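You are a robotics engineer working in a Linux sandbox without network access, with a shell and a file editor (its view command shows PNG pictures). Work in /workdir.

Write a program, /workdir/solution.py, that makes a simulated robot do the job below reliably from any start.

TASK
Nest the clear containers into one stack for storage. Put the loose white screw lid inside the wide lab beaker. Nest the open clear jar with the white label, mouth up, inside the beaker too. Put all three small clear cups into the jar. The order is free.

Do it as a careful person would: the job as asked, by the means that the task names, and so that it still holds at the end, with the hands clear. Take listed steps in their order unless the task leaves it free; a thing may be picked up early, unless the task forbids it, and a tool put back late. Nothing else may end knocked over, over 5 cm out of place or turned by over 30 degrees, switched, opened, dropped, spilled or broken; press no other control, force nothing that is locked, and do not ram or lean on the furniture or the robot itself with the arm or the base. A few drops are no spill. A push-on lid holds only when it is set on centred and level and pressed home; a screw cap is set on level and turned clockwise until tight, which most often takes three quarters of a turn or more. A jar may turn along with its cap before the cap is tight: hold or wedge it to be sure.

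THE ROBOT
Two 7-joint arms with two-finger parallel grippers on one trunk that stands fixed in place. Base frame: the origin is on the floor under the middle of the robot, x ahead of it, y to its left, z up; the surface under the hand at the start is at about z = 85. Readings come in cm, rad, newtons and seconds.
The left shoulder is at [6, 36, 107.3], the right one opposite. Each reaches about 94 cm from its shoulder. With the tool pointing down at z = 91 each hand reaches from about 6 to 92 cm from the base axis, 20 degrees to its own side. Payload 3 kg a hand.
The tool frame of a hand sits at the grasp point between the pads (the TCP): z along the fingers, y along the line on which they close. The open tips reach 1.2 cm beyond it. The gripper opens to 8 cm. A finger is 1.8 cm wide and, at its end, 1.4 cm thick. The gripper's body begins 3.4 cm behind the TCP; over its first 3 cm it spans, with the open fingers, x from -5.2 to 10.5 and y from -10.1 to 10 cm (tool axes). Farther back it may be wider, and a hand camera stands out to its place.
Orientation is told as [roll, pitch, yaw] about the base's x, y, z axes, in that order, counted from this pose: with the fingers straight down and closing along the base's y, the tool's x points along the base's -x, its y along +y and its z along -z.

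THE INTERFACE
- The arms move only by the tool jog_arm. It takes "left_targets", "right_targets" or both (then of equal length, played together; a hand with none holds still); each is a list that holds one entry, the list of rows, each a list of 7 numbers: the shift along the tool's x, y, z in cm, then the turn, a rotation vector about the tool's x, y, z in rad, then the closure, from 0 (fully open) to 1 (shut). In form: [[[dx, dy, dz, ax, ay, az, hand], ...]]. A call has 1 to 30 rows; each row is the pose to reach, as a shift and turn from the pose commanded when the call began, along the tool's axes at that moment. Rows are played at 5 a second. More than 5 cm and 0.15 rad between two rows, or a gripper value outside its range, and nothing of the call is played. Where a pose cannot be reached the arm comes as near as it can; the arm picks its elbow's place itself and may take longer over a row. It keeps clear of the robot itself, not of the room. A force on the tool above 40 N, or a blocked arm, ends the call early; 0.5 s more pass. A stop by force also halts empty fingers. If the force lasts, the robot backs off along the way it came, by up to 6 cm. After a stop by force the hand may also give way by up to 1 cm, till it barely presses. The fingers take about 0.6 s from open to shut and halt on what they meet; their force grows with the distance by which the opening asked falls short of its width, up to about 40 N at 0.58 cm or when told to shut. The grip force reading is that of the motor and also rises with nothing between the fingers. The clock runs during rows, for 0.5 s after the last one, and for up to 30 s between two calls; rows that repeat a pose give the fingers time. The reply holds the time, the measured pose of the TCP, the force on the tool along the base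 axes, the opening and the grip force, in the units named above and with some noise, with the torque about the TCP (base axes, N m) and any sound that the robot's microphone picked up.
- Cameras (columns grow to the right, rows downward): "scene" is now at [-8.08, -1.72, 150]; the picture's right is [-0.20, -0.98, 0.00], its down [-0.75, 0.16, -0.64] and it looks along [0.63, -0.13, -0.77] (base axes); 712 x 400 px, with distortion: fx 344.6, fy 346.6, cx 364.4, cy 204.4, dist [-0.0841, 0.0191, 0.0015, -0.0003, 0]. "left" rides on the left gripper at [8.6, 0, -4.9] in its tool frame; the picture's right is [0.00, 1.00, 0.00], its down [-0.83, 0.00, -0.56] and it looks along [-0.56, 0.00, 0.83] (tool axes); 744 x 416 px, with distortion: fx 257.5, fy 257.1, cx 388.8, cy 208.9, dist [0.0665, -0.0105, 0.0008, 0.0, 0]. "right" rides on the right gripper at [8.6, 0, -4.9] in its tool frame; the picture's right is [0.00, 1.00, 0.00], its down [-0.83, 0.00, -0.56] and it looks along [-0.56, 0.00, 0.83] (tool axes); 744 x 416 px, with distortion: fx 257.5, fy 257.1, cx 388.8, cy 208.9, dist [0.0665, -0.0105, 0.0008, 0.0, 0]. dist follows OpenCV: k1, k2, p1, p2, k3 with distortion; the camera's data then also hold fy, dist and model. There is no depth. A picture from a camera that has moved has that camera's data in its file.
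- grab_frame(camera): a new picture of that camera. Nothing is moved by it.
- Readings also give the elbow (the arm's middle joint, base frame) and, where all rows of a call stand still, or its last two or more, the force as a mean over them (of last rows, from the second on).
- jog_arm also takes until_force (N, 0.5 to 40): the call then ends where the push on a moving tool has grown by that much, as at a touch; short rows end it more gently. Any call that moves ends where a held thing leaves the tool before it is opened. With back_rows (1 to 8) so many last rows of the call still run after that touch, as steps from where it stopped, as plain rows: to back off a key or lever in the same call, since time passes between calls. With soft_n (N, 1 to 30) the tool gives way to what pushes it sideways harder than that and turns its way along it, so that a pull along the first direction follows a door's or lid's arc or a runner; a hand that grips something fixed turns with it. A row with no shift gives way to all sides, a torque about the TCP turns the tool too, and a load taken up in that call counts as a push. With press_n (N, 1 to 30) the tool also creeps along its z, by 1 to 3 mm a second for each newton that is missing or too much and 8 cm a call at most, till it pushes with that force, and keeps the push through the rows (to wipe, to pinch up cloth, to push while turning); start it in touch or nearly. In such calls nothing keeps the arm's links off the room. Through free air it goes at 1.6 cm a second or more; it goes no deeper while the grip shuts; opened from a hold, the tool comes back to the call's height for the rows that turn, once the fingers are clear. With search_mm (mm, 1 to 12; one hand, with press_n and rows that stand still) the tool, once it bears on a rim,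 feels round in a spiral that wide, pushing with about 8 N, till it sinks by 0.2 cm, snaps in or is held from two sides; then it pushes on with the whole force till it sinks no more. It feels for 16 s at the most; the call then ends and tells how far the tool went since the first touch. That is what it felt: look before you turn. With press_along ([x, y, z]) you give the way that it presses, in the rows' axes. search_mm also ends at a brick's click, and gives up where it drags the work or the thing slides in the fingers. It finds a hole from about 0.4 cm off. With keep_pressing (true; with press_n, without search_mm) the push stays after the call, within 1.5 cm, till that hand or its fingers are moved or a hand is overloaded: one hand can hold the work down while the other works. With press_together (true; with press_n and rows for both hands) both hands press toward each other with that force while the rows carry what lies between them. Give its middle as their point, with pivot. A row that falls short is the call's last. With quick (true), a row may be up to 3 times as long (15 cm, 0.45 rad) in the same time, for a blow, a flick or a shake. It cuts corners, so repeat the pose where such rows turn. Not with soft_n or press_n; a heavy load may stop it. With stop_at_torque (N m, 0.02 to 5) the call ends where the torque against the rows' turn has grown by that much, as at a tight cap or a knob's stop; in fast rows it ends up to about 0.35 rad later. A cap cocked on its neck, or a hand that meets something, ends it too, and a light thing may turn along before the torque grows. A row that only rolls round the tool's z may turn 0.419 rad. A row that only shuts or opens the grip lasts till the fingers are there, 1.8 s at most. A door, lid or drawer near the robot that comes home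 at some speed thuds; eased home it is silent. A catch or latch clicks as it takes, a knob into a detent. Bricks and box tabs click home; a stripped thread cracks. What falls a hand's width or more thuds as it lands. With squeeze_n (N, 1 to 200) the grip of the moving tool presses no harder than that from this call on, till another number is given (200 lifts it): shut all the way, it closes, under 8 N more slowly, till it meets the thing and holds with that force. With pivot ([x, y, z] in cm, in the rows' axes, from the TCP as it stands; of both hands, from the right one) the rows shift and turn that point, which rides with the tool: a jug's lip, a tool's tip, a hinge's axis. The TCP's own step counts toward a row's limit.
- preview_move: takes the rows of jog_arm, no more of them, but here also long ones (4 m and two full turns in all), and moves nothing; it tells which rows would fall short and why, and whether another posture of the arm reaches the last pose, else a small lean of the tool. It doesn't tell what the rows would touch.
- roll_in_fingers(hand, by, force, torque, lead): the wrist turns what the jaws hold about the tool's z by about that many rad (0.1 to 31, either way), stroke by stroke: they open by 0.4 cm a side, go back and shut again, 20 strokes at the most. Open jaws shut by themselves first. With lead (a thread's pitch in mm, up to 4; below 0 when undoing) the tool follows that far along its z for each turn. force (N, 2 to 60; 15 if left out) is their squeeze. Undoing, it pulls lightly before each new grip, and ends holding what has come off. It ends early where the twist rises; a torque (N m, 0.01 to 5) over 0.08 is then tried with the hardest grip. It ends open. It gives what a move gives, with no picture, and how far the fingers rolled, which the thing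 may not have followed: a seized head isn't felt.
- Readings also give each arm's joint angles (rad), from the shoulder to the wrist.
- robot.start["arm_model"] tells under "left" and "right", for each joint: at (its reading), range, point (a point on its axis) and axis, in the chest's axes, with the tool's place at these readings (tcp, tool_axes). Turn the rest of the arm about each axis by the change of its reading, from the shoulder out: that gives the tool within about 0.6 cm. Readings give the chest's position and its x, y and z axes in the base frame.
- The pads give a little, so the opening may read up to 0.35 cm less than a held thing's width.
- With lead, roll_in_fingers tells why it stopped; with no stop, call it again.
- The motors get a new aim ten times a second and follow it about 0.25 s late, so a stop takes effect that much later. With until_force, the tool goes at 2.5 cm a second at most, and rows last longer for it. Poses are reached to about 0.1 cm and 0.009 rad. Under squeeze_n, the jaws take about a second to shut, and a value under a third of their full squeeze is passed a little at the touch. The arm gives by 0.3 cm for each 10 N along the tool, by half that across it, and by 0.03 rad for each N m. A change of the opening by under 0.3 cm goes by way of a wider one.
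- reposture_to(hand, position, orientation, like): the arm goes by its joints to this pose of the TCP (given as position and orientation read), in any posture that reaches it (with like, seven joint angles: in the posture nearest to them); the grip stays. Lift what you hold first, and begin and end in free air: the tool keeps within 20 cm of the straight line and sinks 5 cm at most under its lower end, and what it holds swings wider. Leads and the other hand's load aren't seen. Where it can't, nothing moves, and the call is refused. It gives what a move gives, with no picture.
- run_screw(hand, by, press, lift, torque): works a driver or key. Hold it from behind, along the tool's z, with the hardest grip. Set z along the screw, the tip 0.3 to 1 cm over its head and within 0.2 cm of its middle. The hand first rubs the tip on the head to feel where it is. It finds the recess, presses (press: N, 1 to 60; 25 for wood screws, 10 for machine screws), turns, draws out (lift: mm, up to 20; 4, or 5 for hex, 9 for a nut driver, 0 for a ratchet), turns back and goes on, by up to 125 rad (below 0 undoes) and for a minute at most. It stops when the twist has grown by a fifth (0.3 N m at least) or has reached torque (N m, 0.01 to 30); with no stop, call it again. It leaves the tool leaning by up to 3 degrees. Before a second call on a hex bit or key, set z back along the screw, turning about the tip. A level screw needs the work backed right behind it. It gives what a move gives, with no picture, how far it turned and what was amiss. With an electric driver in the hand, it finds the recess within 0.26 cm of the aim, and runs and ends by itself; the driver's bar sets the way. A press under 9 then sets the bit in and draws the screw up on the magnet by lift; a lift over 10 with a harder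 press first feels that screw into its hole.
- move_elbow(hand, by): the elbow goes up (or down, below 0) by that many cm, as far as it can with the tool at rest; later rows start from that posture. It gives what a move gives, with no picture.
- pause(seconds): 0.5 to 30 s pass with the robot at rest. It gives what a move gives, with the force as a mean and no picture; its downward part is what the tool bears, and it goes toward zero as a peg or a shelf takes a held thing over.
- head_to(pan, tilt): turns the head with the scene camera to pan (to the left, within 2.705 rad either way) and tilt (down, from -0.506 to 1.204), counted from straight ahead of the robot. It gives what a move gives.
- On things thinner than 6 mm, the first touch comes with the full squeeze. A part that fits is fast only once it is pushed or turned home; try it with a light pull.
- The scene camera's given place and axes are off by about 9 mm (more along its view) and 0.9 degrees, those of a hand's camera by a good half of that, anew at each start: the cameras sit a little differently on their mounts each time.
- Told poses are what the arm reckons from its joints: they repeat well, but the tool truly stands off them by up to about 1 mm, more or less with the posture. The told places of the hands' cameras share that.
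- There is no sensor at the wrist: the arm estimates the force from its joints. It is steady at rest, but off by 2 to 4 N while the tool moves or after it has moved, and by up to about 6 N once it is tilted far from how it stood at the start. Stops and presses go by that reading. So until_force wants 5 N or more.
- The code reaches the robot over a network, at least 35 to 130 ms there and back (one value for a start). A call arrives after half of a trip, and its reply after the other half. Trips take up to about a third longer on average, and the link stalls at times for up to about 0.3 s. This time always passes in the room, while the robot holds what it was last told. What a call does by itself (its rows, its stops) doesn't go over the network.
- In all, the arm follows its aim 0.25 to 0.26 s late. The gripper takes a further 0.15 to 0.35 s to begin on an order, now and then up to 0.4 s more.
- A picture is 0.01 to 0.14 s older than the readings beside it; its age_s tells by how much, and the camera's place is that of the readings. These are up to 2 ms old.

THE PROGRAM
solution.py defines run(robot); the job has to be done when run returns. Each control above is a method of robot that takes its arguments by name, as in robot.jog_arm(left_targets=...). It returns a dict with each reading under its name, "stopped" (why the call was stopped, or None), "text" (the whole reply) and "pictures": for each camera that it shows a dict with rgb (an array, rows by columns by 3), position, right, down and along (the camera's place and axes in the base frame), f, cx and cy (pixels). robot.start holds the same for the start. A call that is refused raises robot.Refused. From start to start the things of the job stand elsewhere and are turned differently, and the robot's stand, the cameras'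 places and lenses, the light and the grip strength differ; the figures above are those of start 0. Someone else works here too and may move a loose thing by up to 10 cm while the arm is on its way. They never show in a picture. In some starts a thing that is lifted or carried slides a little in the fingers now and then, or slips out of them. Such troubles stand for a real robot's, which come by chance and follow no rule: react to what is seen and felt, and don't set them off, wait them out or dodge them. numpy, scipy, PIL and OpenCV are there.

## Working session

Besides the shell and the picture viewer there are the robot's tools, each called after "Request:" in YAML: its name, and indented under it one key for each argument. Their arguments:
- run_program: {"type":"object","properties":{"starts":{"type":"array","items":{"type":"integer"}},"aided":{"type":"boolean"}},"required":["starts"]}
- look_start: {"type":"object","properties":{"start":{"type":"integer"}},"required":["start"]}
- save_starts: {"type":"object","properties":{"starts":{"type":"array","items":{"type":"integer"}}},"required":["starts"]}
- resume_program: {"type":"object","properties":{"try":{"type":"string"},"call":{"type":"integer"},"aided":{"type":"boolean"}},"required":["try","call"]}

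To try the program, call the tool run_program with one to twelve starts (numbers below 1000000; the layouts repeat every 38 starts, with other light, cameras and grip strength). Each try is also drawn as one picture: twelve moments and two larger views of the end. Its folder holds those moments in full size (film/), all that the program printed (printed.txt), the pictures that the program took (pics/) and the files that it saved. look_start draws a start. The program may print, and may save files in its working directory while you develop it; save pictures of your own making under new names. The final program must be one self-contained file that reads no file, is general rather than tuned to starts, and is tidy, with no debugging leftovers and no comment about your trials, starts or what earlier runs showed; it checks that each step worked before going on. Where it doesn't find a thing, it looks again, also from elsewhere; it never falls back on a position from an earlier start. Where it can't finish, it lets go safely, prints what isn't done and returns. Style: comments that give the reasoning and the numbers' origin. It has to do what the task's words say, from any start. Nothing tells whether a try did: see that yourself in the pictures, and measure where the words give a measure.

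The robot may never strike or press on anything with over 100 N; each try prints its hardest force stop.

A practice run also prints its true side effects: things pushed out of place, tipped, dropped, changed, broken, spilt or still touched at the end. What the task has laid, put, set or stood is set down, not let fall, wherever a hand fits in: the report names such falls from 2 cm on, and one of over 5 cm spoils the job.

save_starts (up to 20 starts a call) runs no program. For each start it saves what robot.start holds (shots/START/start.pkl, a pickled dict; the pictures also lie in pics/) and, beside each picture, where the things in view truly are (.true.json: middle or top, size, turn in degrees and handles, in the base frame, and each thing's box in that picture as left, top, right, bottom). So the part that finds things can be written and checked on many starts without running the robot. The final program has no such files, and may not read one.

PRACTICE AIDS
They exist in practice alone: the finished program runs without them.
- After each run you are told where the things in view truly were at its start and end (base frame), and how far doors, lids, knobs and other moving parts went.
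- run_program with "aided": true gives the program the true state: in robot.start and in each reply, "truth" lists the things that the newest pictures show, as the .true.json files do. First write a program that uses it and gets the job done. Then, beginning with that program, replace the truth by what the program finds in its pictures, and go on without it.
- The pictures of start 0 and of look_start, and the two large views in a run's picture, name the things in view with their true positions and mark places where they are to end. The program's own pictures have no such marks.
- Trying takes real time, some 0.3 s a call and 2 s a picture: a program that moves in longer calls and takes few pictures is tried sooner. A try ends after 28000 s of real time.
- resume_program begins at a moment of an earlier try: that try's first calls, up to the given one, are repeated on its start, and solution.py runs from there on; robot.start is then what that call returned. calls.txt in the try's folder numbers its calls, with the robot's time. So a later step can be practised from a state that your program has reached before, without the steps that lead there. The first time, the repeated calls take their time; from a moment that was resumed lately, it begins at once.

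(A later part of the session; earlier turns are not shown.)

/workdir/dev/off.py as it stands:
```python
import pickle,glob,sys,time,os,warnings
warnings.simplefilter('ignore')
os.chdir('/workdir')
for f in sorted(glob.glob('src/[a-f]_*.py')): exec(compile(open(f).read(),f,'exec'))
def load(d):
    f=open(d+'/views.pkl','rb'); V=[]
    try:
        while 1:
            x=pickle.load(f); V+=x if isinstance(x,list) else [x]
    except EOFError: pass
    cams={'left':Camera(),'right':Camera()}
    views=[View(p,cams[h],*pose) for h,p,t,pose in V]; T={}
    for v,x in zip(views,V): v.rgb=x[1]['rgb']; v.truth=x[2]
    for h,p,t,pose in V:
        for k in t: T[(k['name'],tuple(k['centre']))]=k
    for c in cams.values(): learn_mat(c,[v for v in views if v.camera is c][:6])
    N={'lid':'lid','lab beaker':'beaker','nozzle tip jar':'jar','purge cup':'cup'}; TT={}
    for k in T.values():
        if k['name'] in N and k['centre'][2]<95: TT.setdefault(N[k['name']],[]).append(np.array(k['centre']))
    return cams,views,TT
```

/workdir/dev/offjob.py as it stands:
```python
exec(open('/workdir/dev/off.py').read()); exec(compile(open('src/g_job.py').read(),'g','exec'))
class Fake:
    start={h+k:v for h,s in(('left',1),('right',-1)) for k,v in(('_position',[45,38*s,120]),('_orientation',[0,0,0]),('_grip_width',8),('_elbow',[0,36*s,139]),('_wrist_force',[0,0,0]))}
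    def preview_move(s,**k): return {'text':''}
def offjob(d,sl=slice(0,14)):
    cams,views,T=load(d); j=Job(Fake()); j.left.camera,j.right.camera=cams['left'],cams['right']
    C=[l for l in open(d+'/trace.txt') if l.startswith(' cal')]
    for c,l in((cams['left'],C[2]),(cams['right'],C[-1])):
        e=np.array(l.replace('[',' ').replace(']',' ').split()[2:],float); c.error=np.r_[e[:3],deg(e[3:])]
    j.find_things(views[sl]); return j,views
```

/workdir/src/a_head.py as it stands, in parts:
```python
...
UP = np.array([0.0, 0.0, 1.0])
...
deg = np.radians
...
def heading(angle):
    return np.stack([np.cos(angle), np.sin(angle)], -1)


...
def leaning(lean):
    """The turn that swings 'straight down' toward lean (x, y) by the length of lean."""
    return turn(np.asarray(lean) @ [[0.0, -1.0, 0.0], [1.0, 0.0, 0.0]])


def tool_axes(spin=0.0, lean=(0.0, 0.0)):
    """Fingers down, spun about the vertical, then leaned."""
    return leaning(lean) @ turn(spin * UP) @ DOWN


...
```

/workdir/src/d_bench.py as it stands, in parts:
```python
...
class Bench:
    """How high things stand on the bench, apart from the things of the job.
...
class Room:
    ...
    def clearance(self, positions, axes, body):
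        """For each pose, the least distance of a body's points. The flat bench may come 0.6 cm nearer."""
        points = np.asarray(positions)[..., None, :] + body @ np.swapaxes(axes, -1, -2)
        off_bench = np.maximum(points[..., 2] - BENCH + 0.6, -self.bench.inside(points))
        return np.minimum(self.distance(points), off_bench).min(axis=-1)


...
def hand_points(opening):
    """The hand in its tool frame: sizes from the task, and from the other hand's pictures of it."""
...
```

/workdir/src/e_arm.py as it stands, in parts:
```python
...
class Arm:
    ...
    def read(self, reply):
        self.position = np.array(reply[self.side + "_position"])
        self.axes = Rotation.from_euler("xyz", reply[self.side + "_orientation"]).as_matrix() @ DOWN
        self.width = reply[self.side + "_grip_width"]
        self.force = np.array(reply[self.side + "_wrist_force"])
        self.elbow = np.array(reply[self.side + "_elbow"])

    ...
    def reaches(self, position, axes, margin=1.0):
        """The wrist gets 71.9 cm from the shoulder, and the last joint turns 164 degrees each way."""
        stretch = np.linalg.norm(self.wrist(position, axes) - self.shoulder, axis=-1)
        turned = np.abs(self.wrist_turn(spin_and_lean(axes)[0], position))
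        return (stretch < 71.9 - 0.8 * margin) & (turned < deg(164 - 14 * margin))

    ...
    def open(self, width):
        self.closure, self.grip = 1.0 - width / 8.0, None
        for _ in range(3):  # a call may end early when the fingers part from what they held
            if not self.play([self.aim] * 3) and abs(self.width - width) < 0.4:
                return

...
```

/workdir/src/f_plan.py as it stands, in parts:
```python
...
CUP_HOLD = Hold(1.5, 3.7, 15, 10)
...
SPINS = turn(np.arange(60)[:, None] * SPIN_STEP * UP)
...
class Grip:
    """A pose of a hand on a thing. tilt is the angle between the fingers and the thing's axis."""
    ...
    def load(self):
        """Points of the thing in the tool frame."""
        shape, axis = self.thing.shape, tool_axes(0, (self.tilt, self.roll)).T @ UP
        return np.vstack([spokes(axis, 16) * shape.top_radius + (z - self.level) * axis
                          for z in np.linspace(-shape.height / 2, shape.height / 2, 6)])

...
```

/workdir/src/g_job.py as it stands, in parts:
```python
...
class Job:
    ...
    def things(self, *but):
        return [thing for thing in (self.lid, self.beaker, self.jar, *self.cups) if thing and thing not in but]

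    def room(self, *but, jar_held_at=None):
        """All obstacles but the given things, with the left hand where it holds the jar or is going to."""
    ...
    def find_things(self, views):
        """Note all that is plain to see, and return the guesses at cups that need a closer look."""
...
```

Request:
run_program:
  starts: [11,14,20,21,22,23,24,25,27,40]
  aided: true

```text
start 11: the program ran to its end; ended at 836 s after 552 calls; force stops 0; side effects: none; picture: runs/077_start11/film.png
truly, at the start (base frame, cm): lid middle [61.0, -8.0, 85.7], turned -90.0 degrees; lab beaker middle [64.8, 20.1, 89.7], turned -137.0 degrees; nozzle tip jar middle [77.2, 7.0, 89.4], turned -4.0 degrees; purge cup middle [58.4, 0.4, 87.0], turned -152.0 degrees; purge cup middle [85.2, -22.2, 87.0], turned 86.0 degrees; purge cup middle [71.1, -5.2, 87.0], turned -80.0 degrees; nozzle tip middle [74.0, 23.0, 86.5], turned -90.0 degrees; nozzle tip middle [74.0, 19.5, 86.5], turned -90.0 degrees; sponge middle [76.0, -26.0, 86.6]; nozzle tip middle [74.0, 16.0, 86.5], turned -90.0 degrees; nozzle tip middle [74.0, 12.5, 86.5], turned -90.0 degrees; lid middle [86.0, -12.0, 97.3], turned -90.0 degrees; lab balance tare button middle [84.4, 26.0, 91.1], slid to -0.0 (shut 0.0, open 0.2); lot card middle [67.0, 50.0, 85.0], turned -86.0 degrees; pre-inked stamp middle [74.5, 47.0, 88.7], turned -85.0 degrees; alcohol bottle middle [86.0, -12.0, 91.4], turned -90.0 degrees
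truly, at the end (base frame, cm): lid middle [64.7, 19.9, 86.1], turned -78.0 degrees; lab beaker middle [64.8, 20.1, 89.7], turned -137.0 degrees; nozzle tip jar middle [64.7, 19.9, 91.3], turned -15.0 degrees; purge cup middle [64.8, 19.9, 94.7], turned -159.0 degrees; purge cup middle [64.8, 19.9, 92.0], turned 54.0 degrees; purge cup middle [64.8, 19.9, 89.3], turned -50.0 degrees; lot card middle [67.0, 50.0, 85.0], turned -86.0 degrees; pre-inked stamp middle [74.5, 47.0, 88.7], turned -85.0 degrees
truly, parts that move: lab balance tare button slides from 0 (shut) to 2 (open) mm: -0 at the start, -0 to -0 on the way, -0 at the end; lab balance side door slides from 0 (shut) to 108 (open) mm: 0 at the start, 0 to 0 on the way, 0 at the end; white print button slides from 0 (shut) to 4 (open) mm: -0 at the start, -0 to -0 on the way, -0 at the end; printer power switch turns from 0 (shut) to 90 (open) degrees: 90 at the start, 90 to 90 on the way, 90 at the end; degreaser spray bottle trigger turns from 0 (shut) to 20 (open) degrees: -0 at the start, -0 to -0 on the way, -0 at the end
stock l(61,-8)e-2-8+5s79 b(65,20)e-11-17+5s71 j(77,7)e-8-10+0s75 c(71,-5)e-1-13+0s85 c(85,-22)e+4-19+0s77 c(58,0)e-2-7+0s74
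 101 lid l t0 ; 139 cup r t6 ; 168 jar l t0 ; 207 jar r t0 yaw+2; 294 cup r t0 yaw+0; seat 87.5; mouth j(60,-21)e+2+6+11; 368 cup r t0 yaw-1; seat 87.5 90.2; 431 cup r t0 yaw+0; seat 87.4 90.1 92.7; 487 jar l t10 ; again l b(65,20)e-17-25+5 off0.0
stock b(65,20)e-13-19+5s66 j(65,20)e-7-8+0s62
Done.
mem 299

start 14: the program ran to its end; ended at 913 s after 599 calls; force stops 0; side effects: none; picture: runs/077_start14/film.png
truly, at the start (base frame, cm): lid middle [66.0, -8.0, 85.7], turned -90.0 degrees; lab beaker middle [80.2, 2.8, 89.7], turned -145.0 degrees; nozzle tip jar middle [70.2, 14.1, 89.4], turned 122.0 degrees; purge cup middle [80.7, -9.7, 87.0], turned -22.0 degrees; purge cup middle [88.7, -29.7, 87.0], turned 166.0 degrees; purge cup middle [69.8, -23.2, 87.0], turned 20.0 degrees; sponge middle [81.0, -26.0, 86.6]; lid middle [91.0, -12.0, 97.3], turned -90.0 degrees; degreaser spray bottle trigger middle [98.0, -34.9, 103.0], turned to -0.0 degrees (shut 0.0, open 20.0); degreaser spray bottle middle [97.0, -32.0, 96.2], turned 110.0 degrees; alcohol bottle middle [91.0, -12.0, 91.4], turned -90.0 degrees; nozzle tip middle [79.0, 19.5, 86.5], turned -90.0 degrees; nozzle tip middle [79.0, 16.0, 86.5], turned -90.0 degrees; nozzle tip middle [79.0, 23.0, 86.5], turned -90.0 degrees; nozzle tip middle [79.0, 12.5, 86.5], turned -90.0 degrees
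truly, at the end (base frame, cm): lid middle [80.1, 2.7, 86.1], turned -90.0 degrees; lab beaker middle [80.3, 2.8, 89.7], turned -145.0 degrees; nozzle tip jar middle [80.1, 2.6, 91.3], turned 135.0 degrees; purge cup middle [80.1, 2.6, 89.3], turned 55.0 degrees; purge cup middle [80.1, 2.6, 94.7], turned 18.0 degrees; purge cup middle [80.1, 2.6, 92.0], turned -95.0 degrees
truly, parts that move: degreaser spray bottle trigger turns from 0 (shut) to 20 (open) degrees: -0 at the start, -0 to -0 on the way, -0 at the end; lab balance tare button slides from 0 (shut) to 2 (open) mm: -0 at the start, -0 to -0 on the way, -0 at the end; white print button slides from 0 (shut) to 4 (open) mm: -0 at the start, -0 to -0 on the way, -0 at the end; lab balance side door slides from 0 (shut) to 108 (open) mm: 0 at the start, 0 to 0 on the way, 0 at the end; printer power switch turns from 0 (shut) to 90 (open) degrees: 90 at the start, 90 to 90 on the way, 90 at the end
stock l(66,-8)e-5+1+5s80 b(80,3)e-13-14+5s54 j(70,14)e-7-2+0s72 c(70,-23)e-1-5+0s86 c(81,-10)e+1-3+0s84 c(89,-30)e-5-3+0s71
 100 lid l t17 ; 133 cup r t10 ; 163 cup r t17 ; 196 jar l t0 ; 234 jar r t0 yaw+1; 314 cup r t0 yaw+0; seat 87.4; 383 cup r t0 yaw-0; neck 87.4 91.3; seat 87.5 90.1; 483 cup r t0 yaw+0; seat 87.4 90.1 92.7; 535 jar l t17 ;stock b(80,3)e-25-12+5s61 j(80,3)e-15+6+0s66
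Done.
mem 300

start 20: the program ran to its end; ended at 915 s after 602 calls; force stops 0; side effects: none; picture: runs/077_start20/film.png
truly, at the start (base frame, cm): lid middle [61.0, -3.0, 85.7], turned -90.0 degrees; lab beaker middle [60.6, 18.9, 89.7], turned 104.0 degrees; nozzle tip jar middle [68.6, -8.2, 89.4], turned 4.0 degrees; purge cup middle [74.8, -2.2, 87.0], turned -89.0 degrees; purge cup middle [72.8, -30.4, 87.0], turned 134.0 degrees; purge cup middle [59.8, -23.0, 87.0], turned -25.0 degrees; nozzle tip middle [74.0, 17.5, 86.5], turned -90.0 degrees; nozzle tip middle [74.0, 21.0, 86.5], turned -90.0 degrees; sponge middle [76.0, -21.0, 86.6]; nozzle tip middle [74.0, 24.5, 86.5], turned -90.0 degrees; degreaser spray bottle trigger middle [93.0, -29.9, 103.0], turned to -0.0 degrees (shut 0.0, open 20.0)
truly, at the end (base frame, cm): lid middle [60.6, 19.1, 86.1], turned -90.0 degrees; lab beaker middle [60.6, 18.9, 89.7], turned 104.0 degrees; nozzle tip jar middle [60.6, 19.0, 91.3], turned 13.0 degrees; purge cup middle [60.6, 19.1, 89.3], turned -63.0 degrees; purge cup middle [60.6, 19.1, 92.0], turned 82.0 degrees; purge cup middle [60.6, 19.0, 94.7], turned -131.0 degrees; lot card middle [67.0, 55.0, 85.0], turned -86.0 degrees
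truly, parts that move: degreaser spray bottle trigger turns from 0 (shut) to 20 (open) degrees: -0 at the start, -0 to -0 on the way, -0 at the end; lab balance tare button slides from 0 (shut) to 2 (open) mm: -0 at the start, -0 to -0 on the way, -0 at the end; lab balance side door slides from 0 (shut) to 108 (open) mm: 0 at the start, 0 to 0 on the way, 0 at the end; white print button slides from 0 (shut) to 4 (open) mm: -0 at the start, -0 to -0 on the way, -0 at the end; printer power switch turns from 0 (shut) to 90 (open) degrees: 90 at the start, 90 to 90 on the way, 90 at the end
stock l(61,-3)e+4-2+5s75 b(61,19)e+4+15+5s58 j(69,-8)e+1-3+0s71 c(75,-2)e+9-6+0s79 c(60,-23)e+7-13+0s77 c(73,-31)e+9-20+0s62
 106 lid l t0 ; 145 jar r t0 yaw+0;Looking again: the right hand stopped: stopped in row 4 (right hand): the held thing left the tool; the commanded pose is now the measured one
stock b(61,19)e+6+15+5s64 j(64,-7)e+1-1+0s70 c(75,-2)e+15-0+0s79 c(60,-23)e+7-13+0s77 c(73,-30)e-0-9+0s64
 222 jar r t0 yaw-1; 305 cup r t0 yaw-1; seat 87.6; 378 cup r t0 yaw-0; neck 87.4 91.3; seat 87.4 90.1; 471 cup r t0 yaw-2; seat 87.4 90.1 92.7; again l j(60,-7)e+4-0+0 off0.4
 534 jar l t0 ;stock b(61,19)e+4+15+5s55 j(61,19)e+9-3+0s68
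Done.
mem 300

start 21: the program ran to its end; ended at 865 s after 582 calls; force stops 0; side effects: none; picture: runs/077_start21/film.png
truly, at the start (base frame, cm): lid middle [66.0, 2.0, 85.7], turned -90.0 degrees; lab beaker middle [64.8, 22.3, 89.7], turned -157.0 degrees; nozzle tip jar middle [80.1, -2.6, 89.4], turned 28.0 degrees; purge cup middle [72.2, 7.9, 87.0], turned -79.0 degrees; purge cup middle [70.3, -14.9, 87.0], turned 47.0 degrees; purge cup middle [68.0, -23.7, 87.0], turned 61.0 degrees; degreaser spray bottle trigger middle [98.0, -24.9, 103.0], turned to -0.0 degrees (shut 0.0, open 20.0); sponge middle [81.0, -16.0, 86.6]
truly, at the end (base frame, cm): lab beaker middle [64.8, 22.3, 89.7], turned -157.0 degrees; nozzle tip jar middle [64.6, 22.3, 91.3], turned 14.0 degrees; purge cup middle [64.6, 22.3, 92.0], turned -96.0 degrees; purge cup middle [64.6, 22.3, 94.7], turned -88.0 degrees; purge cup middle [64.6, 22.3, 89.3], turned -33.0 degrees
truly, parts that move: degreaser spray bottle trigger turns from 0 (shut) to 20 (open) degrees: -0 at the start, -0 to -0 on the way, -0 at the end; lab balance tare button slides from 0 (shut) to 2 (open) mm: -0 at the start, -0 to -0 on the way, -0 at the end; lab balance side door slides from 0 (shut) to 108 (open) mm: 0 at the start, 0 to 0 on the way, 0 at the end; white print button slides from 0 (shut) to 4 (open) mm: -0 at the start, -0 to -0 on the way, -0 at the end; printer power switch turns from 0 (shut) to 90 (open) degrees: 90 at the start, 90 to 90 on the way, 90 at the end
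stock l(66,2)e-3-5+5s79 b(65,22)e-18-16+5s72 j(80,-3)e-5-6+0s78 c(70,-15)e+1-12+0s82 c(72,8)e+1-8+0s80 c(68,-24)e-0-14+0s73
 103 lid l t0 ; 139 cup r t10 ; 171 jar r t10 ; 210 jar r t0 yaw+1; 290 cup r t0 yaw+1; seat 87.6; 365 cup r t0 yaw+8; neck 87.5 91.3; seat 87.4 90.1; 460 cup r t0 yaw-2; seat 87.4 90.1 92.7; 517 jar l t0 ; again l b(64,22)e-31-13+5 off0.1
stock b(65,22)e-18-16+5s65 j(65,22)e-4-11+0s64
Done.
mem 299

start 22: the program ran to its end; ended at 1212 s after 715 calls; force stops 0; side effects: none; picture: runs/077_start22/film.png
truly, at the start (base frame, cm): lid middle [71.0, -8.0, 85.7], turned -90.0 degrees; lab beaker middle [73.5, 0.8, 89.7], turned -101.0 degrees; nozzle tip jar middle [69.3, 16.3, 89.4], turned 149.0 degrees; purge cup middle [85.4, -10.7, 87.0], turned 83.0 degrees; purge cup middle [73.6, -20.3, 87.0], turned -91.0 degrees; purge cup middle [73.2, -34.2, 87.0], turned -3.0 degrees
truly, at the end (base frame, cm): lid middle [73.5, 0.7, 86.1], turned -156.0 degrees; lab beaker middle [73.5, 0.8, 89.7], turned -101.0 degrees; nozzle tip jar middle [69.8, -11.9, 89.4], turned 165.0 degrees; purge cup middle [86.9, -34.2, 86.7], turned 114.0 degrees; purge cup middle [69.8, -12.1, 90.2], turned 117.0 degrees; purge cup middle [69.9, -12.3, 87.5], turned 9.0 degrees
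truly, parts that move: lab balance tare button slides from 0 (shut) to 2 (open) mm: -0 at the start, -0 to -0 on the way, -0 at the end; lab balance side door slides from 0 (shut) to 108 (open) mm: 0 at the start, 0 to 0 on the way, 0 at the end; white print button slides from 0 (shut) to 4 (open) mm: -0 at the start, -0 to -0 on the way, -0 at the end; printer power switch turns from 0 (shut) to 90 (open) degrees: 90 at the start, 90 to 90 on the way, 90 at the end; degreaser spray bottle trigger turns from 0 (shut) to 20 (open) degrees: -0 at the start, -0 to -0 on the way, -0 at the end
stock l(71,-8)e-3+1+5s77 b(73,1)e-3-20+5s72 j(69,16)e-5-3+0s67 c(74,-20)e-0-7+0s87 c(85,-11)e+4-3+0s85 c(73,-34)e-2-4+0s80
 106 lid r t10 ; 139 cup r t0 ; 168 cup r t17 ;Looking again: the right hand stopped: stopped in row 2 (right hand): the held thing left the tool; the commanded pose is now the measured one
 insp(87,-34)s69 c(87,-34)e-2+7+2 s86 az0.1 h20 T84
stock b(73,1)e-3-22+5s73 j(69,16)e-5-3+0s67 c(74,-24)e+6-13+0s86 c(73,-34)e+2-9+0s77 c(87,-34)e-2+7+2s86
 265 jar l t10 ; 302 jar r t0 yaw+0; 384 cup r t0 yaw-1; seat 87.5; 456 cup r t0 yaw+0; seat 87.4 90.2;Looking again: no hand can get at the cup
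 insp(87,-34)s70 c(87,-34)e-4+6+2 s86 az0.1 h20 T84
stock b(73,1)e-3-20+5s73 j(70,-12)e-6-1+0s63 c(87,-34)e-4+6+2s86
Looking again: no hand can get at the cup
 insp(87,-34)s68 c(87,-34)e-6+4+2 s86 az0.1 h20 T84
stock b(73,1)e-1-20+5s73 j(70,-12)e-4-1+0s62 c(87,-34)e-6+4+2s86
Looking again: no hand can get at the cup
 insp(87,-34)s71 c(87,-34)e-2+3+2 s86 az0.1 h20 T84
stock b(73,1)e-3-20+5s73 j(70,-12)e-6-1+0s66 c(87,-34)e-2+3+2s86
Looking again: no hand can get at the cup
Not done: only 2 of the 3 cups sit in the jar; the jar is not in the beaker
mem 356

start 23: the program ran to its end; ended at 859 s after 580 calls; force stops 0; side effects: none; picture: runs/077_start23/film.png
truly, at the start (base frame, cm): lid middle [71.0, -3.0, 85.7], turned -90.0 degrees; lab beaker middle [72.2, 17.1, 89.7], turned -116.0 degrees; nozzle tip jar middle [81.7, 7.1, 89.4], turned -107.0 degrees; purge cup middle [83.0, -0.6, 87.0], turned 10.0 degrees; purge cup middle [86.3, -9.6, 87.0], turned 172.0 degrees; purge cup middle [67.6, -25.5, 87.0], turned -137.0 degrees; sponge middle [86.0, -21.0, 86.6]; nozzle tip middle [84.0, 24.5, 86.5], turned -90.0 degrees; nozzle tip middle [84.0, 21.0, 86.5], turned -90.0 degrees; nozzle tip middle [84.0, 28.0, 86.5], turned -90.0 degrees; nozzle tip middle [84.0, 17.5, 86.5], turned -90.0 degrees
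truly, at the end (base frame, cm): lid middle [72.0, 17.0, 86.1], turned -90.0 degrees; lab beaker middle [72.1, 17.1, 89.7], turned -116.0 degrees; nozzle tip jar middle [72.1, 16.9, 91.3], turned -105.0 degrees; purge cup middle [72.1, 16.8, 94.6], turned -167.0 degrees; purge cup middle [72.1, 16.8, 89.3], turned -139.0 degrees; purge cup middle [72.1, 16.8, 92.0], turned 152.0 degrees
truly, parts that move: lab balance tare button slides from 0 (shut) to 2 (open) mm: -0 at the start, -0 to -0 on the way, -0 at the end; lab balance side door slides from 0 (shut) to 108 (open) mm: 0 at the start, 0 to 0 on the way, 0 at the end; white print button slides from 0 (shut) to 4 (open) mm: -0 at the start, -0 to -0 on the way, -0 at the end; printer power switch turns from 0 (shut) to 90 (open) degrees: 90 at the start, 90 to 90 on the way, 90 at the end; degreaser spray bottle trigger turns from 0 (shut) to 20 (open) degrees: -0 at the start, -0 to -0 on the way, -0 at the end
stock l(71,-3)e-1+4+5s77 b(72,17)e-10-17+5s70 j(82,7)e-4+2+0s70 c(86,-10)e+4-3+0s81 c(83,-1)e-1+7+0s73 c(68,-26)e+9-5+0s65
 104 lid l t0 ; 138 cup r t27 ; 167 cup r t22 ; 196 jar l t10 ; 232 jar r t0 yaw+0; 316 cup r t0 yaw-1; seat 87.5; mouth j(70,-7)e+3+12-5; 389 cup r t0 yaw+2; seat 87.6 90.2; 458 cup r t0 yaw-3; seat 87.4 90.1 92.7; 513 jar l t0 ;stock b(72,17)e-4-15+5s60 j(72,17)e+0-3+0s60
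Done.
mem 301

start 24: the program ran to its end; ended at 780 s after 514 calls; force stops 0; side effects: none; picture: runs/077_start24/film.png
truly, at the start (base frame, cm): lid middle [66.0, -3.0, 85.7], turned -90.0 degrees; lab beaker middle [67.9, 22.7, 89.7], turned -24.0 degrees; nozzle tip jar middle [80.8, 7.6, 89.4], turned -15.0 degrees; purge cup middle [77.5, -5.4, 87.0], turned -155.0 degrees; purge cup middle [70.1, -22.9, 87.0], turned 51.0 degrees; purge cup middle [75.6, -30.3, 87.0], turned -21.0 degrees; nozzle tip middle [79.0, 28.0, 86.5], turned -90.0 degrees; nozzle tip middle [79.0, 24.5, 86.5], turned -90.0 degrees; nozzle tip middle [79.0, 21.0, 86.5], turned -90.0 degrees; nozzle tip middle [79.0, 17.5, 86.5], turned -90.0 degrees; lab balance tare button middle [89.4, 31.0, 91.1], slid to -0.0 (shut 0.0, open 0.2); lab balance side door middle [101.3, 26.8, 104.2], slid to 0.0 (shut 0.0, open 10.8); pre-inked stamp middle [79.5, 52.0, 88.7], turned -85.0 degrees; lot card middle [72.0, 55.0, 85.0], turned -86.0 degrees; balance pan middle [101.5, 37.0, 94.3], turned -90.0 degrees; white print button middle [99.0, 8.5, 96.6], slid to -0.0 (shut 0.0, open 0.4)
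truly, at the end (base frame, cm): lid middle [68.1, 22.6, 86.1], turned -96.0 degrees; lab beaker middle [67.9, 22.7, 89.7], turned -24.0 degrees; nozzle tip jar middle [68.1, 22.7, 91.3], turned -15.0 degrees; purge cup middle [68.1, 22.6, 94.7], turned -93.0 degrees; purge cup middle [68.1, 22.6, 89.3], turned -29.0 degrees; purge cup middle [68.1, 22.6, 92.0], turned -27.0 degrees
truly, parts that move: lab balance tare button slides from 0 (shut) to 2 (open) mm: -0 at the start, -0 to -0 on the way, -0 at the end; lab balance side door slides from 0 (shut) to 108 (open) mm: 0 at the start, 0 to 0 on the way, 0 at the end; white print button slides from 0 (shut) to 4 (open) mm: -0 at the start, -0 to -0 on the way, -0 at the end; printer power switch turns from 0 (shut) to 90 (open) degrees: 90 at the start, 90 to 90 on the way, 90 at the end; degreaser spray bottle trigger turns from 0 (shut) to 20 (open) degrees: -0 at the start, -0 to -0 on the way, -0 at the end
stock l(66,-3)e-5-6+5s79 b(68,23)e+17-16+5s74 j(81,8)e-9-8+0s76 c(70,-23)e-4-14+0s83 c(78,-6)e+1-11+0s82 c(76,-30)e-4-17+0s66
 99 lid l t0 ; 131 jar l t10 ; 168 jar r t0 yaw+0; 249 cup r t0 yaw+0; seat 87.4; 327 cup r t0 yaw+0; seat 87.5 90.1; 392 cup r t0 yaw-1; seat 87.4 90.1 92.7; 449 jar l t0 ;stock b(68,23)e+17-16+5s67 j(68,23)e-7-10+0s62
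Done.
mem 301

start 25: the program ran to its end; ended at 883 s after 579 calls; force stops 0; side effects: none; picture: runs/077_start25/film.png
truly, at the start (base frame, cm): lid middle [61.0, -3.0, 85.7], turned -90.0 degrees; lab beaker middle [67.6, 26.5, 89.7], turned 7.0 degrees; nozzle tip jar middle [67.6, 13.5, 89.4], turned 8.0 degrees; purge cup middle [59.6, 16.8, 87.0], turned 25.0 degrees; purge cup middle [72.3, -8.8, 87.0], turned 180.0 degrees; purge cup middle [58.5, -12.4, 87.0], turned 173.0 degrees; nozzle tip middle [74.0, 28.0, 86.5], turned -90.0 degrees; nozzle tip middle [74.0, 24.5, 86.5], turned -90.0 degrees; lid middle [86.0, -7.0, 97.3], turned -90.0 degrees; nozzle tip middle [74.0, 21.0, 86.5], turned -90.0 degrees; pre-inked stamp middle [74.5, 52.0, 88.7], turned -85.0 degrees; lot card middle [67.0, 55.0, 85.0], turned -86.0 degrees; lab balance tare button middle [84.4, 31.0, 91.1], slid to -0.0 (shut 0.0, open 0.2); nozzle tip middle [74.0, 17.5, 86.5], turned -90.0 degrees; sponge middle [76.0, -21.0, 86.6]; alcohol bottle middle [86.0, -7.0, 91.4], turned -90.0 degrees
truly, at the end (base frame, cm): lab beaker middle [67.6, 26.5, 89.7], turned 7.0 degrees; nozzle tip jar middle [67.8, 26.5, 91.3], turned -45.0 degrees; purge cup middle [67.9, 26.5, 92.0], turned 47.0 degrees; purge cup middle [67.9, 26.6, 89.3], turned -178.0 degrees; purge cup middle [67.9, 26.5, 94.7], turned 89.0 degrees; lot card middle [67.0, 55.0, 85.0], turned -86.0 degrees
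truly, parts that move: lab balance tare button slides from 0 (shut) to 2 (open) mm: -0 at the start, -0 to -0 on the way, -0 at the end; degreaser spray bottle trigger turns from 0 (shut) to 20 (open) degrees: -0 at the start, -0 to -0 on the way, -0 at the end; lab balance side door slides from 0 (shut) to 108 (open) mm: 0 at the start, 0 to 0 on the way, 0 at the end; white print button slides from 0 (shut) to 4 (open) mm: -0 at the start, -0 to -0 on the way, -0 at the end; printer power switch turns from 0 (shut) to 90 (open) degrees: 90 at the start, 90 to 90 on the way, 90 at the end
stock l(61,-3)e+2+2+5s79 b(68,26)e+17-1+5s76 j(68,13)e-2-0+0s75 c(72,-9)e+2-3+0s85 c(59,-12)e+3-3+0s77 c(60,17)e+2+5+0s76
 99 lid l t0 ; 131 cup l t17 ; 163 jar l t0 ; again r j(67,3)e+4+2+0 off7.0
 215 jar r t0 yaw+1; mouth j(60,3)e+2+10-0; 295 cup r t0 yaw-1; seat 87.4; mouth j(60,3)e-8+10+2; 364 cup r t0 yaw+0; neck 87.4 90.5; seat 87.4 90.1; 459 cup r t0 yaw+0; seat 87.4 90.1 92.7; 515 jar l t0 ;stock b(68,27)e+17+1+5s72 j(68,26)e+3-3+0s59
Done.
mem 301

start 27: the program ran to its end; ended at 798 s after 547 calls; force stops 0; side effects: none; picture: runs/077_start27/film.png
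truly, at the start (base frame, cm): lid middle [66.0, -3.0, 85.7], turned -90.0 degrees; lab beaker middle [64.2, 28.4, 89.7], turned 176.0 degrees; nozzle tip jar middle [75.5, 8.3, 89.4], turned -47.0 degrees; purge cup middle [63.3, 7.0, 87.0], turned -117.0 degrees; purge cup middle [82.9, -4.2, 87.0], turned -64.0 degrees; purge cup middle [75.2, -11.8, 87.0], turned -83.0 degrees
truly, at the end (base frame, cm): lab beaker middle [64.2, 28.4, 89.7], turned 176.0 degrees; nozzle tip jar middle [64.1, 28.4, 91.3], turned -45.0 degrees; purge cup middle [64.1, 28.5, 94.7], turned 54.0 degrees; purge cup middle [64.2, 28.4, 89.3], turned -169.0 degrees; purge cup middle [64.1, 28.4, 92.0], turned 119.0 degrees
truly, parts that move: lab balance tare button slides from 0 (shut) to 2 (open) mm: -0 at the start, -0 to -0 on the way, -0 at the end; lab balance side door slides from 0 (shut) to 108 (open) mm: 0 at the start, 0 to 0 on the way, 0 at the end; white print button slides from 0 (shut) to 4 (open) mm: -0 at the start, -0 to -0 on the way, -0 at the end; printer power switch turns from 0 (shut) to 90 (open) degrees: 90 at the start, 90 to 90 on the way, 90 at the end; degreaser spray bottle trigger turns from 0 (shut) to 20 (open) degrees: -0 at the start, -0 to -0 on the way, -0 at the end
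stock l(66,-3)e-3+2+5s80 b(64,28)e-18-1+5s72 j(75,8)e-8+1+0s71 c(75,-12)e-0-2+0s82 c(83,-4)e-1-2+0s79 c(63,7)e-3-0+0s71
 103 lid l t0 ; 135 cup r t17 ; 165 jar l t0 ; 206 jar r t0 yaw-0; 290 cup r t0 yaw-1; seat 87.5; 360 cup r t0 yaw-0; seat 87.5 90.2; 429 cup r t0 yaw-0; seat 87.4 90.1 92.7; 483 jar l t0 ;stock b(64,28)e-18-3+5s67 j(64,28)e-7-1+0s60
Done.
mem 301

start 40: the program ran to its end; ended at 1811 s after 1125 calls; force stops 0; side effects: none; picture: runs/077_start40/film.png
truly, at the start (base frame, cm): lid middle [61.0, -8.0, 85.7], turned -90.0 degrees; lab beaker middle [62.7, 3.9, 89.7], turned 111.0 degrees; nozzle tip jar middle [66.7, 14.3, 89.4], turned 166.0 degrees; purge cup middle [73.6, 0.9, 87.0], turned 21.0 degrees; purge cup middle [66.3, -22.5, 87.0], turned -150.0 degrees; purge cup middle [60.9, -38.8, 87.0], turned 138.0 degrees; nozzle tip middle [74.0, 16.0, 86.5], turned -90.0 degrees; nozzle tip middle [74.0, 19.5, 86.5], turned -90.0 degrees; nozzle tip middle [74.0, 12.5, 86.5], turned -90.0 degrees; nozzle tip middle [74.0, 23.0, 86.5], turned -90.0 degrees; lab balance side door middle [96.3, 21.8, 104.2], slid to 0.0 (shut 0.0, open 10.8); lab balance tare button middle [84.4, 26.0, 91.1], slid to -0.0 (shut 0.0, open 0.2); sponge middle [76.0, -26.0, 86.6]; lid middle [86.0, -12.0, 97.3], turned -90.0 degrees; white print button middle [94.0, 3.5, 96.6], slid to -0.0 (shut 0.0, open 0.4); degreaser spray bottle trigger middle [93.0, -34.9, 103.0], turned to -0.0 degrees (shut 0.0, open 20.0)
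truly, at the end (base frame, cm): lid middle [62.5, 4.1, 86.1], turned -120.0 degrees; lab beaker middle [62.7, 3.9, 89.7], turned 111.0 degrees; nozzle tip jar middle [62.6, 4.1, 91.3], turned -105.0 degrees; purge cup middle [62.6, 4.1, 92.0], turned -91.0 degrees; purge cup middle [62.6, 4.1, 94.7], turned -126.0 degrees; purge cup middle [62.6, 4.1, 89.3], turned 159.0 degrees; lot card middle [67.0, 50.0, 85.0], turned -86.0 degrees; pre-inked stamp middle [74.5, 47.0, 88.7], turned -85.0 degrees
truly, parts that move: lab balance side door slides from 0 (shut) to 108 (open) mm: 0 at the start, 0 to 0 on the way, 0 at the end; lab balance tare button slides from 0 (shut) to 2 (open) mm: -0 at the start, -0 to -0 on the way, -0 at the end; white print button slides from 0 (shut) to 4 (open) mm: -0 at the start, -0 to -0 on the way, -0 at the end; degreaser spray bottle trigger turns from 0 (shut) to 20 (open) degrees: -0 at the start, -0 to -0 on the way, -0 at the end; printer power switch turns from 0 (shut) to 90 (open) degrees: 90 at the start, 90 to 90 on the way, 90 at the end
 insp(61,-39)s50 c(61,-39)e-3-16+0 s50 az1.0 h0 T0
stock l(61,-8)e-4-3+5s77 b(63,4)e-11+15+5s66 j(67,14)e-4-3+0s72 c(66,-23)e-1-12+0s85 c(74,1)e+2-5+0s81 c(61,-39)e-3-16+0s50
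 114 cup l t33 ;Looking again: the left hand stopped: stopped in row 3 (left hand): the held thing left the tool; the commanded pose is now the measured one
 insp(70,-22)s75 c(70,-22)e+6-4+2 s74 az0.1 h-5 T83
stock l(61,-8)e-2-3+5s76 b(63,4)e-11+15+5s65 j(67,14)e-4-5+0s71 c(74,1)e+6-5+0s75 c(61,-39)e+1-18+0s52 c(70,-22)e+6-4+2s74
 207 lid l t0 ; 240 jar l t0 ; 277 jar r t0 yaw-1; 359 cup r t0 yaw-8; seat 87.5; 427 cup r t0 yaw+0; neck 87.5 91.5; neck 87.4 91.5; neck 87.4 91.4; neck 87.4 91.4; neck 87.4 91.4; neck 87.5 91.4; neck 87.4 91.3;Looking again: a cup sticks in the jar's neck
 insp(70,-22)s74 c(70,-22)e+4-3+2 s76 az0.1 h-5 T83
stock b(63,4)e-11+17+5s68 j(60,-12)e+1+1+0s61 c(70,-22)e+4-3+2s76
 721 cup r t105 ;Looking again: the right hand stopped: stopped in row 1 (right hand): the held thing left the tool; the commanded pose is now the measured one
 insp(79,24)s42
 insp(78,-29)s36
 insp(91,1)s30
stock b(63,4)e-11+13+5s70 j(60,-12)e+1+1+0s60 c(63,-25)e+1-4+0s80
 872 jar r t0 yaw-1; neck 87.4 91.1; seat 87.4 90.1; 1005 cup r t0 yaw-1; seat 87.4 90.1 92.7; 1062 jar l t0 ;stock b(63,4)e-13+13+5s65 j(63,4)e-0-5+0s44
Done.
mem 353
```

```bash
cd /workdir; for s in 22 40; do echo == $s; grep -n "left the tool" -B6 -A2 runs/077_start$s/trace.txt | cut -c1-125; done; cat > dev/t32.py <<'E'
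exec(open('/workdir/dev/offjob.py').read())
cams,views,T=load('runs/077_start22'); n=len(views); k=max(i for i,v in enumerate(views) if v.told[0][2]>112)+1; del views
j,views=offjob('runs/077_start22',slice(k-14,k)); V=views[k-14:k]; j.seated=2; cup=j.find_things(V)[0]; j.cups=[cup]; j.bench=Bench(V,j.things()); j.squared=j.jar.centre.copy()
pickle.dump((j.bench.heights,j.bench.front,j.bench.right,cup.centre,cup.axis),open('dev/bench22.pkl','wb'))
print(cup,j.bench.front,j.bench.right); room=j.room(cup)
H=j.bench.heights
img=np.clip((H-85)*12,0,255).astype(np.uint8)[::-1,::-1]
img=cv2.applyColorMap(cv2.resize(img,None,fx=4,fy=4,interpolation=cv2.INTER_NEAREST),cv2.COLORMAP_JET)
def px(p): return (int((62-p[1])*8),int((112-p[0])*8))
for t in j.things(): cv2.circle(img,px(t.centre),int(t.shape.top_radius*8),(255,255,255),1)
cv2.imwrite('v/h.png',np.hstack([img[:416,450:],views[k].rgb[:,100:650,::-1]]))
a=j.right
for tilt in np.r_[40:150:6,-40:-150:-6]:
    g=Grip(a,cup,CUP_HOLD,deg(tilt)); axis=cup.axis
    frame = leaning(-np.arccos(axis[2]) * heading(np.arctan2(axis[1], axis[0]))); axes=frame@SPINS@tool_axes(0,(g.tilt,0))
    ok=(axes[:,2,2]<-.5)&(np.abs(axes[:,2,1])<.3); cl=a.clearance(room,g.position,axes,hand_points(5.9))
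    if ok.any(): print(tilt,' '.join('%+.0f:%d%d/%.1f'%(np.degrees(np.arcsin(axes[i,2,1])),a.reaches(g.position+6*UP,axes[i]),a.reaches(g.position+12*UP,axes[i]),cl[i]) for i in np.where(ok)[0]))
E
python3 dev/t32.py
```

```text
== 22
130-164 r 85.47 -10.70 88.85 s-0 l17,-0 w5.62 f2,1,0 e-6 move_exactly<take<relocate 
131-165 r 85.52 -10.69 88.92 s-0 l17,-0 w5.62 f1,0,1 e-6 move_exactly<take<relocate 
132-166 r 85.52 -10.69 88.92 s-0 l17,-0 w3.71 f1,1,1 e-6 shut<take<relocate 
133-167 r 85.54 -10.70 89.75 s-0 l17,-0 w3.71 f1,1,-2 e-5 shift<take<relocate 
134-169 r 85.50 -10.71 95.66 s-0 l17,-0 w3.71 f1,-0,-1 e-6 travel<bring<relocate 
135-170 r 81.45 -36.47 95.73 s18 l16,5 w3.71 f2,2,1 e-8 travel<bring<relocate 
136:171 r 81.49 -36.54 90.48 s18 l16,5 w1.95 f1,1,0 e-10 travel<bring<relocate stopped in row 2 (right hand): the held thing 
137-172 r 81.49 -36.54 90.48 s18 l16,5 w0.00 f1,1,0 e-10 let_go<run<run 
138-173 r 81.44 -36.54 102.00 s18 l16,5 w0.00 f2,1,-1 e-8 travel<park<clear_hands 
--
224-290 r 69.55 -11.94 91.45 s32 l-0,0 w5.38 f2,0,1 e3 shut<turn_to_flats<take 
225-291 r 69.55 -11.94 91.45 s32 l-0,0 w6.20 f1,-0,1 e3 open<turn_to_flats<take 
226-292 r 69.62 -11.93 91.47 s42 l0,0 w6.20 f1,0,0 e2 turn_to_flats<take<square_jar 
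227-293 r 69.62 -11.94 91.46 s42 l0,0 w5.54 f1,-0,0 e2 shut<turn_to_flats<take 
228-294 r 69.62 -11.94 91.46 s42 l0,0 w6.24 f1,-0,1 e2 open<turn_to_flats<take 
229-295 r 69.61 -11.95 91.47 s52 l0,0 w6.24 f1,-0,2 e0 turn_to_flats<take<square_jar 
230:296 r 69.62 -11.94 91.46 s52 l-0,-0 w5.54 f1,-0,1 e0 shut<turn_to_flats<take stopped in row 3 (right hand): the held thin
231-297 r 69.62 -11.94 91.46 s52 l-0,-0 w5.54 f1,-1,1 e0 shut<turn_to_flats<take 
232-298 r 69.62 -11.94 91.46 s52 l-0,-0 w6.28 f1,-0,1 e0 open<turn_to_flats<take 
== 40
85-109 l 66.17 -22.39 91.17 s0 l33,0 w5.50 f-2,-1,-0 e14 move_exactly<take<relocate 
86-110 l 66.16 -22.35 89.03 s0 l33,0 w5.50 f-1,-0,1 e14 feel<take<relocate 
87-111 l 66.16 -22.33 89.03 s0 l33,0 w5.50 f-1,-0,1 e14 move_exactly<take<relocate 
88-112 l 66.15 -22.34 89.04 s0 l33,0 w3.65 f-1,-0,2 e14 shut<take<relocate 
89-113 l 66.16 -22.36 89.76 s0 l33,0 w3.65 f-0,-1,0 e14 shift<take<relocate 
90-115 l 66.16 -22.32 91.96 s-0 l33,0 w3.65 f-3,0,-1 e14 travel<bring<relocate 
91:116 l 66.13 -22.11 91.94 s-9 l33,1 w2.18 f-1,-0,-1 e14 travel<bring<relocate stopped in row 3 (left hand): the held thing 
92-117 l 66.13 -22.11 91.93 s-9 l33,1 w0.00 f-1,-1,-1 e14 let_go<run<run 
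93-118 l 66.13 -22.14 101.99 s-9 l33,2 w0.00 f-0,-1,-3 e15 travel<park<clear_hands 
--
337-412 r 73.53 0.92 90.90 s144 l-0,-0 w5.57 f-1,0,0 e-12 move_exactly<take<next_cup_into_jar 
338-413 r 73.54 0.93 88.69 s144 l-0,-0 w5.57 f-1,1,0 e-12 feel<take<next_cup_into_jar 
339-414 r 73.53 0.94 88.69 s132 l-0,0 w5.57 f1,1,0 e-10 turn_to_flats<take<next_cup_into_jar 
340-415 r 73.53 0.94 88.70 s132 l-0,0 w3.68 f0,0,0 e-10 shut<turn_to_flats<take 
341-416 r 73.53 0.94 88.70 s132 l-0,0 w4.48 f0,0,0 e-10 open<turn_to_flats<take 
342-417 r 73.53 0.87 88.67 s144 l-0,-0 w4.48 f-1,1,-0 e-12 turn_to_flats<take<next_cup_into_jar 
343:418 r 73.53 0.88 88.70 s144 l-0,-0 w3.78 f-1,1,-0 e-12 shut<turn_to_flats<take stopped in row 3 (right hand): the held th
344-419 r 73.53 0.88 88.70 s144 l-0,-0 w3.78 f-1,1,-0 e-12 shut<turn_to_flats<take 
345-420 r 73.53 0.88 88.70 s144 l-0,-0 w4.48 f-1,1,-0 e-12 open<turn_to_flats<take 
--
608-717 r 71.13 -22.01 86.86 s-5 l23,-3 w5.44 f0,2,1 e-3 feel<take<relocate 
609-718 r 71.13 -21.99 86.88 s-5 l23,-3 w5.44 f0,3,1 e-3 move_exactly<take<relocate 
610-719 r 71.13 -21.99 86.89 s-5 l23,-3 w3.74 f0,2,1 e-3 shut<take<relocate 
611-720 r 71.12 -21.93 87.64 s-5 l23,-3 w3.74 f-0,2,0 e-3 shift<take<relocate 
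612-722 r 71.11 -22.00 95.20 s-5 l23,-3 w3.74 f-1,2,0 e-3 travel<bring<relocate 
613-723 r 63.39 -26.54 95.17 s90 l0,-3 w3.46 f-0,1,-1 e-7 travel<bring<relocate 
614:724 r 63.41 -26.54 95.16 s90 l0,-3 w2.24 f0,1,1 e-7 travel<bring<relocate stopped in row 1 (right hand): the held thing l
615-725 r 63.41 -26.56 95.16 s90 l0,-3 w0.00 f0,2,1 e-7 let_go<run<run 
616-726 r 63.41 -26.61 102.05 s90 l0,-3 w0.00 f-1,-1,-1 e-5 travel<park<clear_hands 
Thing(shape=Shape(name='cup', height=4.0, foot_radius=1.45, top_radius=2.02, mark_radius=2.02, mark_height=4.0, convincing=0.42), centre=array([ 86.90625   , -34.19375   ,  86.71764815]), axis=array([0.89724374, 0.41839163, 0.14107485]), score=0.6938355598305871) 65.4000000000003 -41.6999999999998
40 -13:00/0.0 -7:00/0.0 -1:00/-0.9 +5:00/-2.4 +11:00/-3.0 +17:00/-4.0
46 -13:00/0.0 -7:00/0.0 -1:00/0.0 +5:00/-0.5 +11:00/-1.5 +17:00/-1.9
52 -13:00/0.0 -7:00/0.0 -1:00/0.0 +5:00/0.0 +11:00/0.0 +17:00/-0.1
58 -13:00/0.0 -7:00/0.0 -1:00/0.0 +5:00/0.0 +11:00/0.0 +17:00/-0.1
64 -13:00/0.0 -7:00/0.0 -1:00/0.0 +5:00/0.0 +11:00/0.0 +17:00/-0.0
70 -13:00/0.0 -7:00/0.0 -1:00/0.0 +5:00/0.0 +11:00/0.0 +17:00/0.0
76 -13:00/0.0 -7:00/0.0 -1:00/0.0 +5:00/0.0 +11:00/0.0 +17:00/0.0
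82 -13:00/0.0 -7:00/0.0 -1:00/0.0 +5:00/0.0 +11:00/0.0 +17:00/0.0
88 -13:11/0.0 -7:10/0.0 -1:00/0.0 +5:00/0.0 +11:00/0.0 +17:00/0.0
94 -13:11/0.0 -7:11/0.0 -1:11/0.0 +5:11/0.0 +11:00/0.0 +17:00/-0.1
100 -13:11/0.0 -7:11/0.0 -1:11/0.0 +5:11/0.0 +11:11/0.0 +17:11/-0.1
106 -13:11/0.0 -7:11/0.0 -1:11/0.0 +5:11/0.0 +11:11/0.0 +17:11/-0.2
112 -13:11/0.0 -7:11/0.0 -1:11/0.0 +5:11/0.0 +11:11/0.0 +17:11/-0.2
118 -13:11/-0.5 -7:11/-0.3 -1:11/-0.2 +5:11/-0.3 +11:11/-0.4 +17:11/-0.6
124 -13:11/-1.6 -7:11/-1.5 -1:11/-1.3 +5:11/-1.4 +11:11/-1.6 +17:11/-1.7
130 -13:11/-2.7 -7:11/-2.6 -1:11/-2.5 +5:11/-2.5 +11:11/-2.5 +17:11/-2.8
136 -13:11/-3.8 -7:11/-3.7 -1:11/-3.5 +5:11/-3.5 +11:11/-3.5 +17:11/-3.6
-40 +13:00/-1.3 +7:00/-1.2 +1:00/-1.1 -5:00/-2.4 -11:00/-3.0 -17:00/-4.0
-46 +13:00/-0.2 +7:00/-0.1 +1:00/0.0 -5:00/-0.5 -11:00/-1.5 -17:00/-1.9
-52 +13:00/0.0 +7:00/0.0 +1:00/0.0 -5:00/0.0 -11:00/0.0 -17:00/-0.1
-58 +13:00/0.0 +7:00/0.0 +1:00/0.0 -5:00/0.0 -11:00/0.0 -17:00/-0.1
-64 +13:00/0.0 +7:00/0.0 +1:00/0.0 -5:00/0.0 -11:00/0.0 -17:00/-0.0
-70 +13:00/0.0 +7:00/0.0 +1:00/0.0 -5:00/0.0 -11:00/0.0 -17:00/0.0
-76 +13:00/0.0 +7:00/0.0 +1:00/0.0 -5:00/0.0 -11:00/0.0 -17:00/0.0
-82 +13:00/0.0 +7:00/0.0 +1:00/0.0 -5:00/0.0 -11:00/0.0 -17:00/0.0
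-88 +13:00/0.0 +7:00/0.0 +1:00/0.0 -5:00/0.0 -11:00/0.0 -17:00/0.0
-94 +13:00/0.0 +7:00/0.0 +1:00/0.0 -5:00/0.0 -11:00/0.0 -17:00/-0.1
-100 +13:00/0.0 +7:00/0.0 +1:00/0.0 -5:00/0.0 -11:00/0.0 -17:00/-0.1
-106 +13:00/0.0 +7:00/0.0 +1:00/0.0 -5:00/0.0 -11:00/0.0 -17:00/-0.2
-112 +13:00/0.0 +7:00/0.0 +1:00/0.0 -5:00/0.0 -11:00/0.0 -17:00/-0.2
-118 +13:00/-0.0 +7:00/0.0 +1:00/0.0 -5:00/0.0 -11:00/0.0 -17:00/-0.3
-124 +13:00/-0.0 +7:00/0.0 +1:00/0.0 -5:00/0.0 -11:00/0.0 -17:00/-0.3
-130 +13:00/-0.0 +7:00/0.0 +1:00/0.0 -5:00/0.0 -11:00/0.0 -17:00/-0.3
-136 +13:00/-0.0 +7:00/0.0 +1:00/0.0 -5:00/0.0 -11:00/0.0 -17:00/-0.3
```

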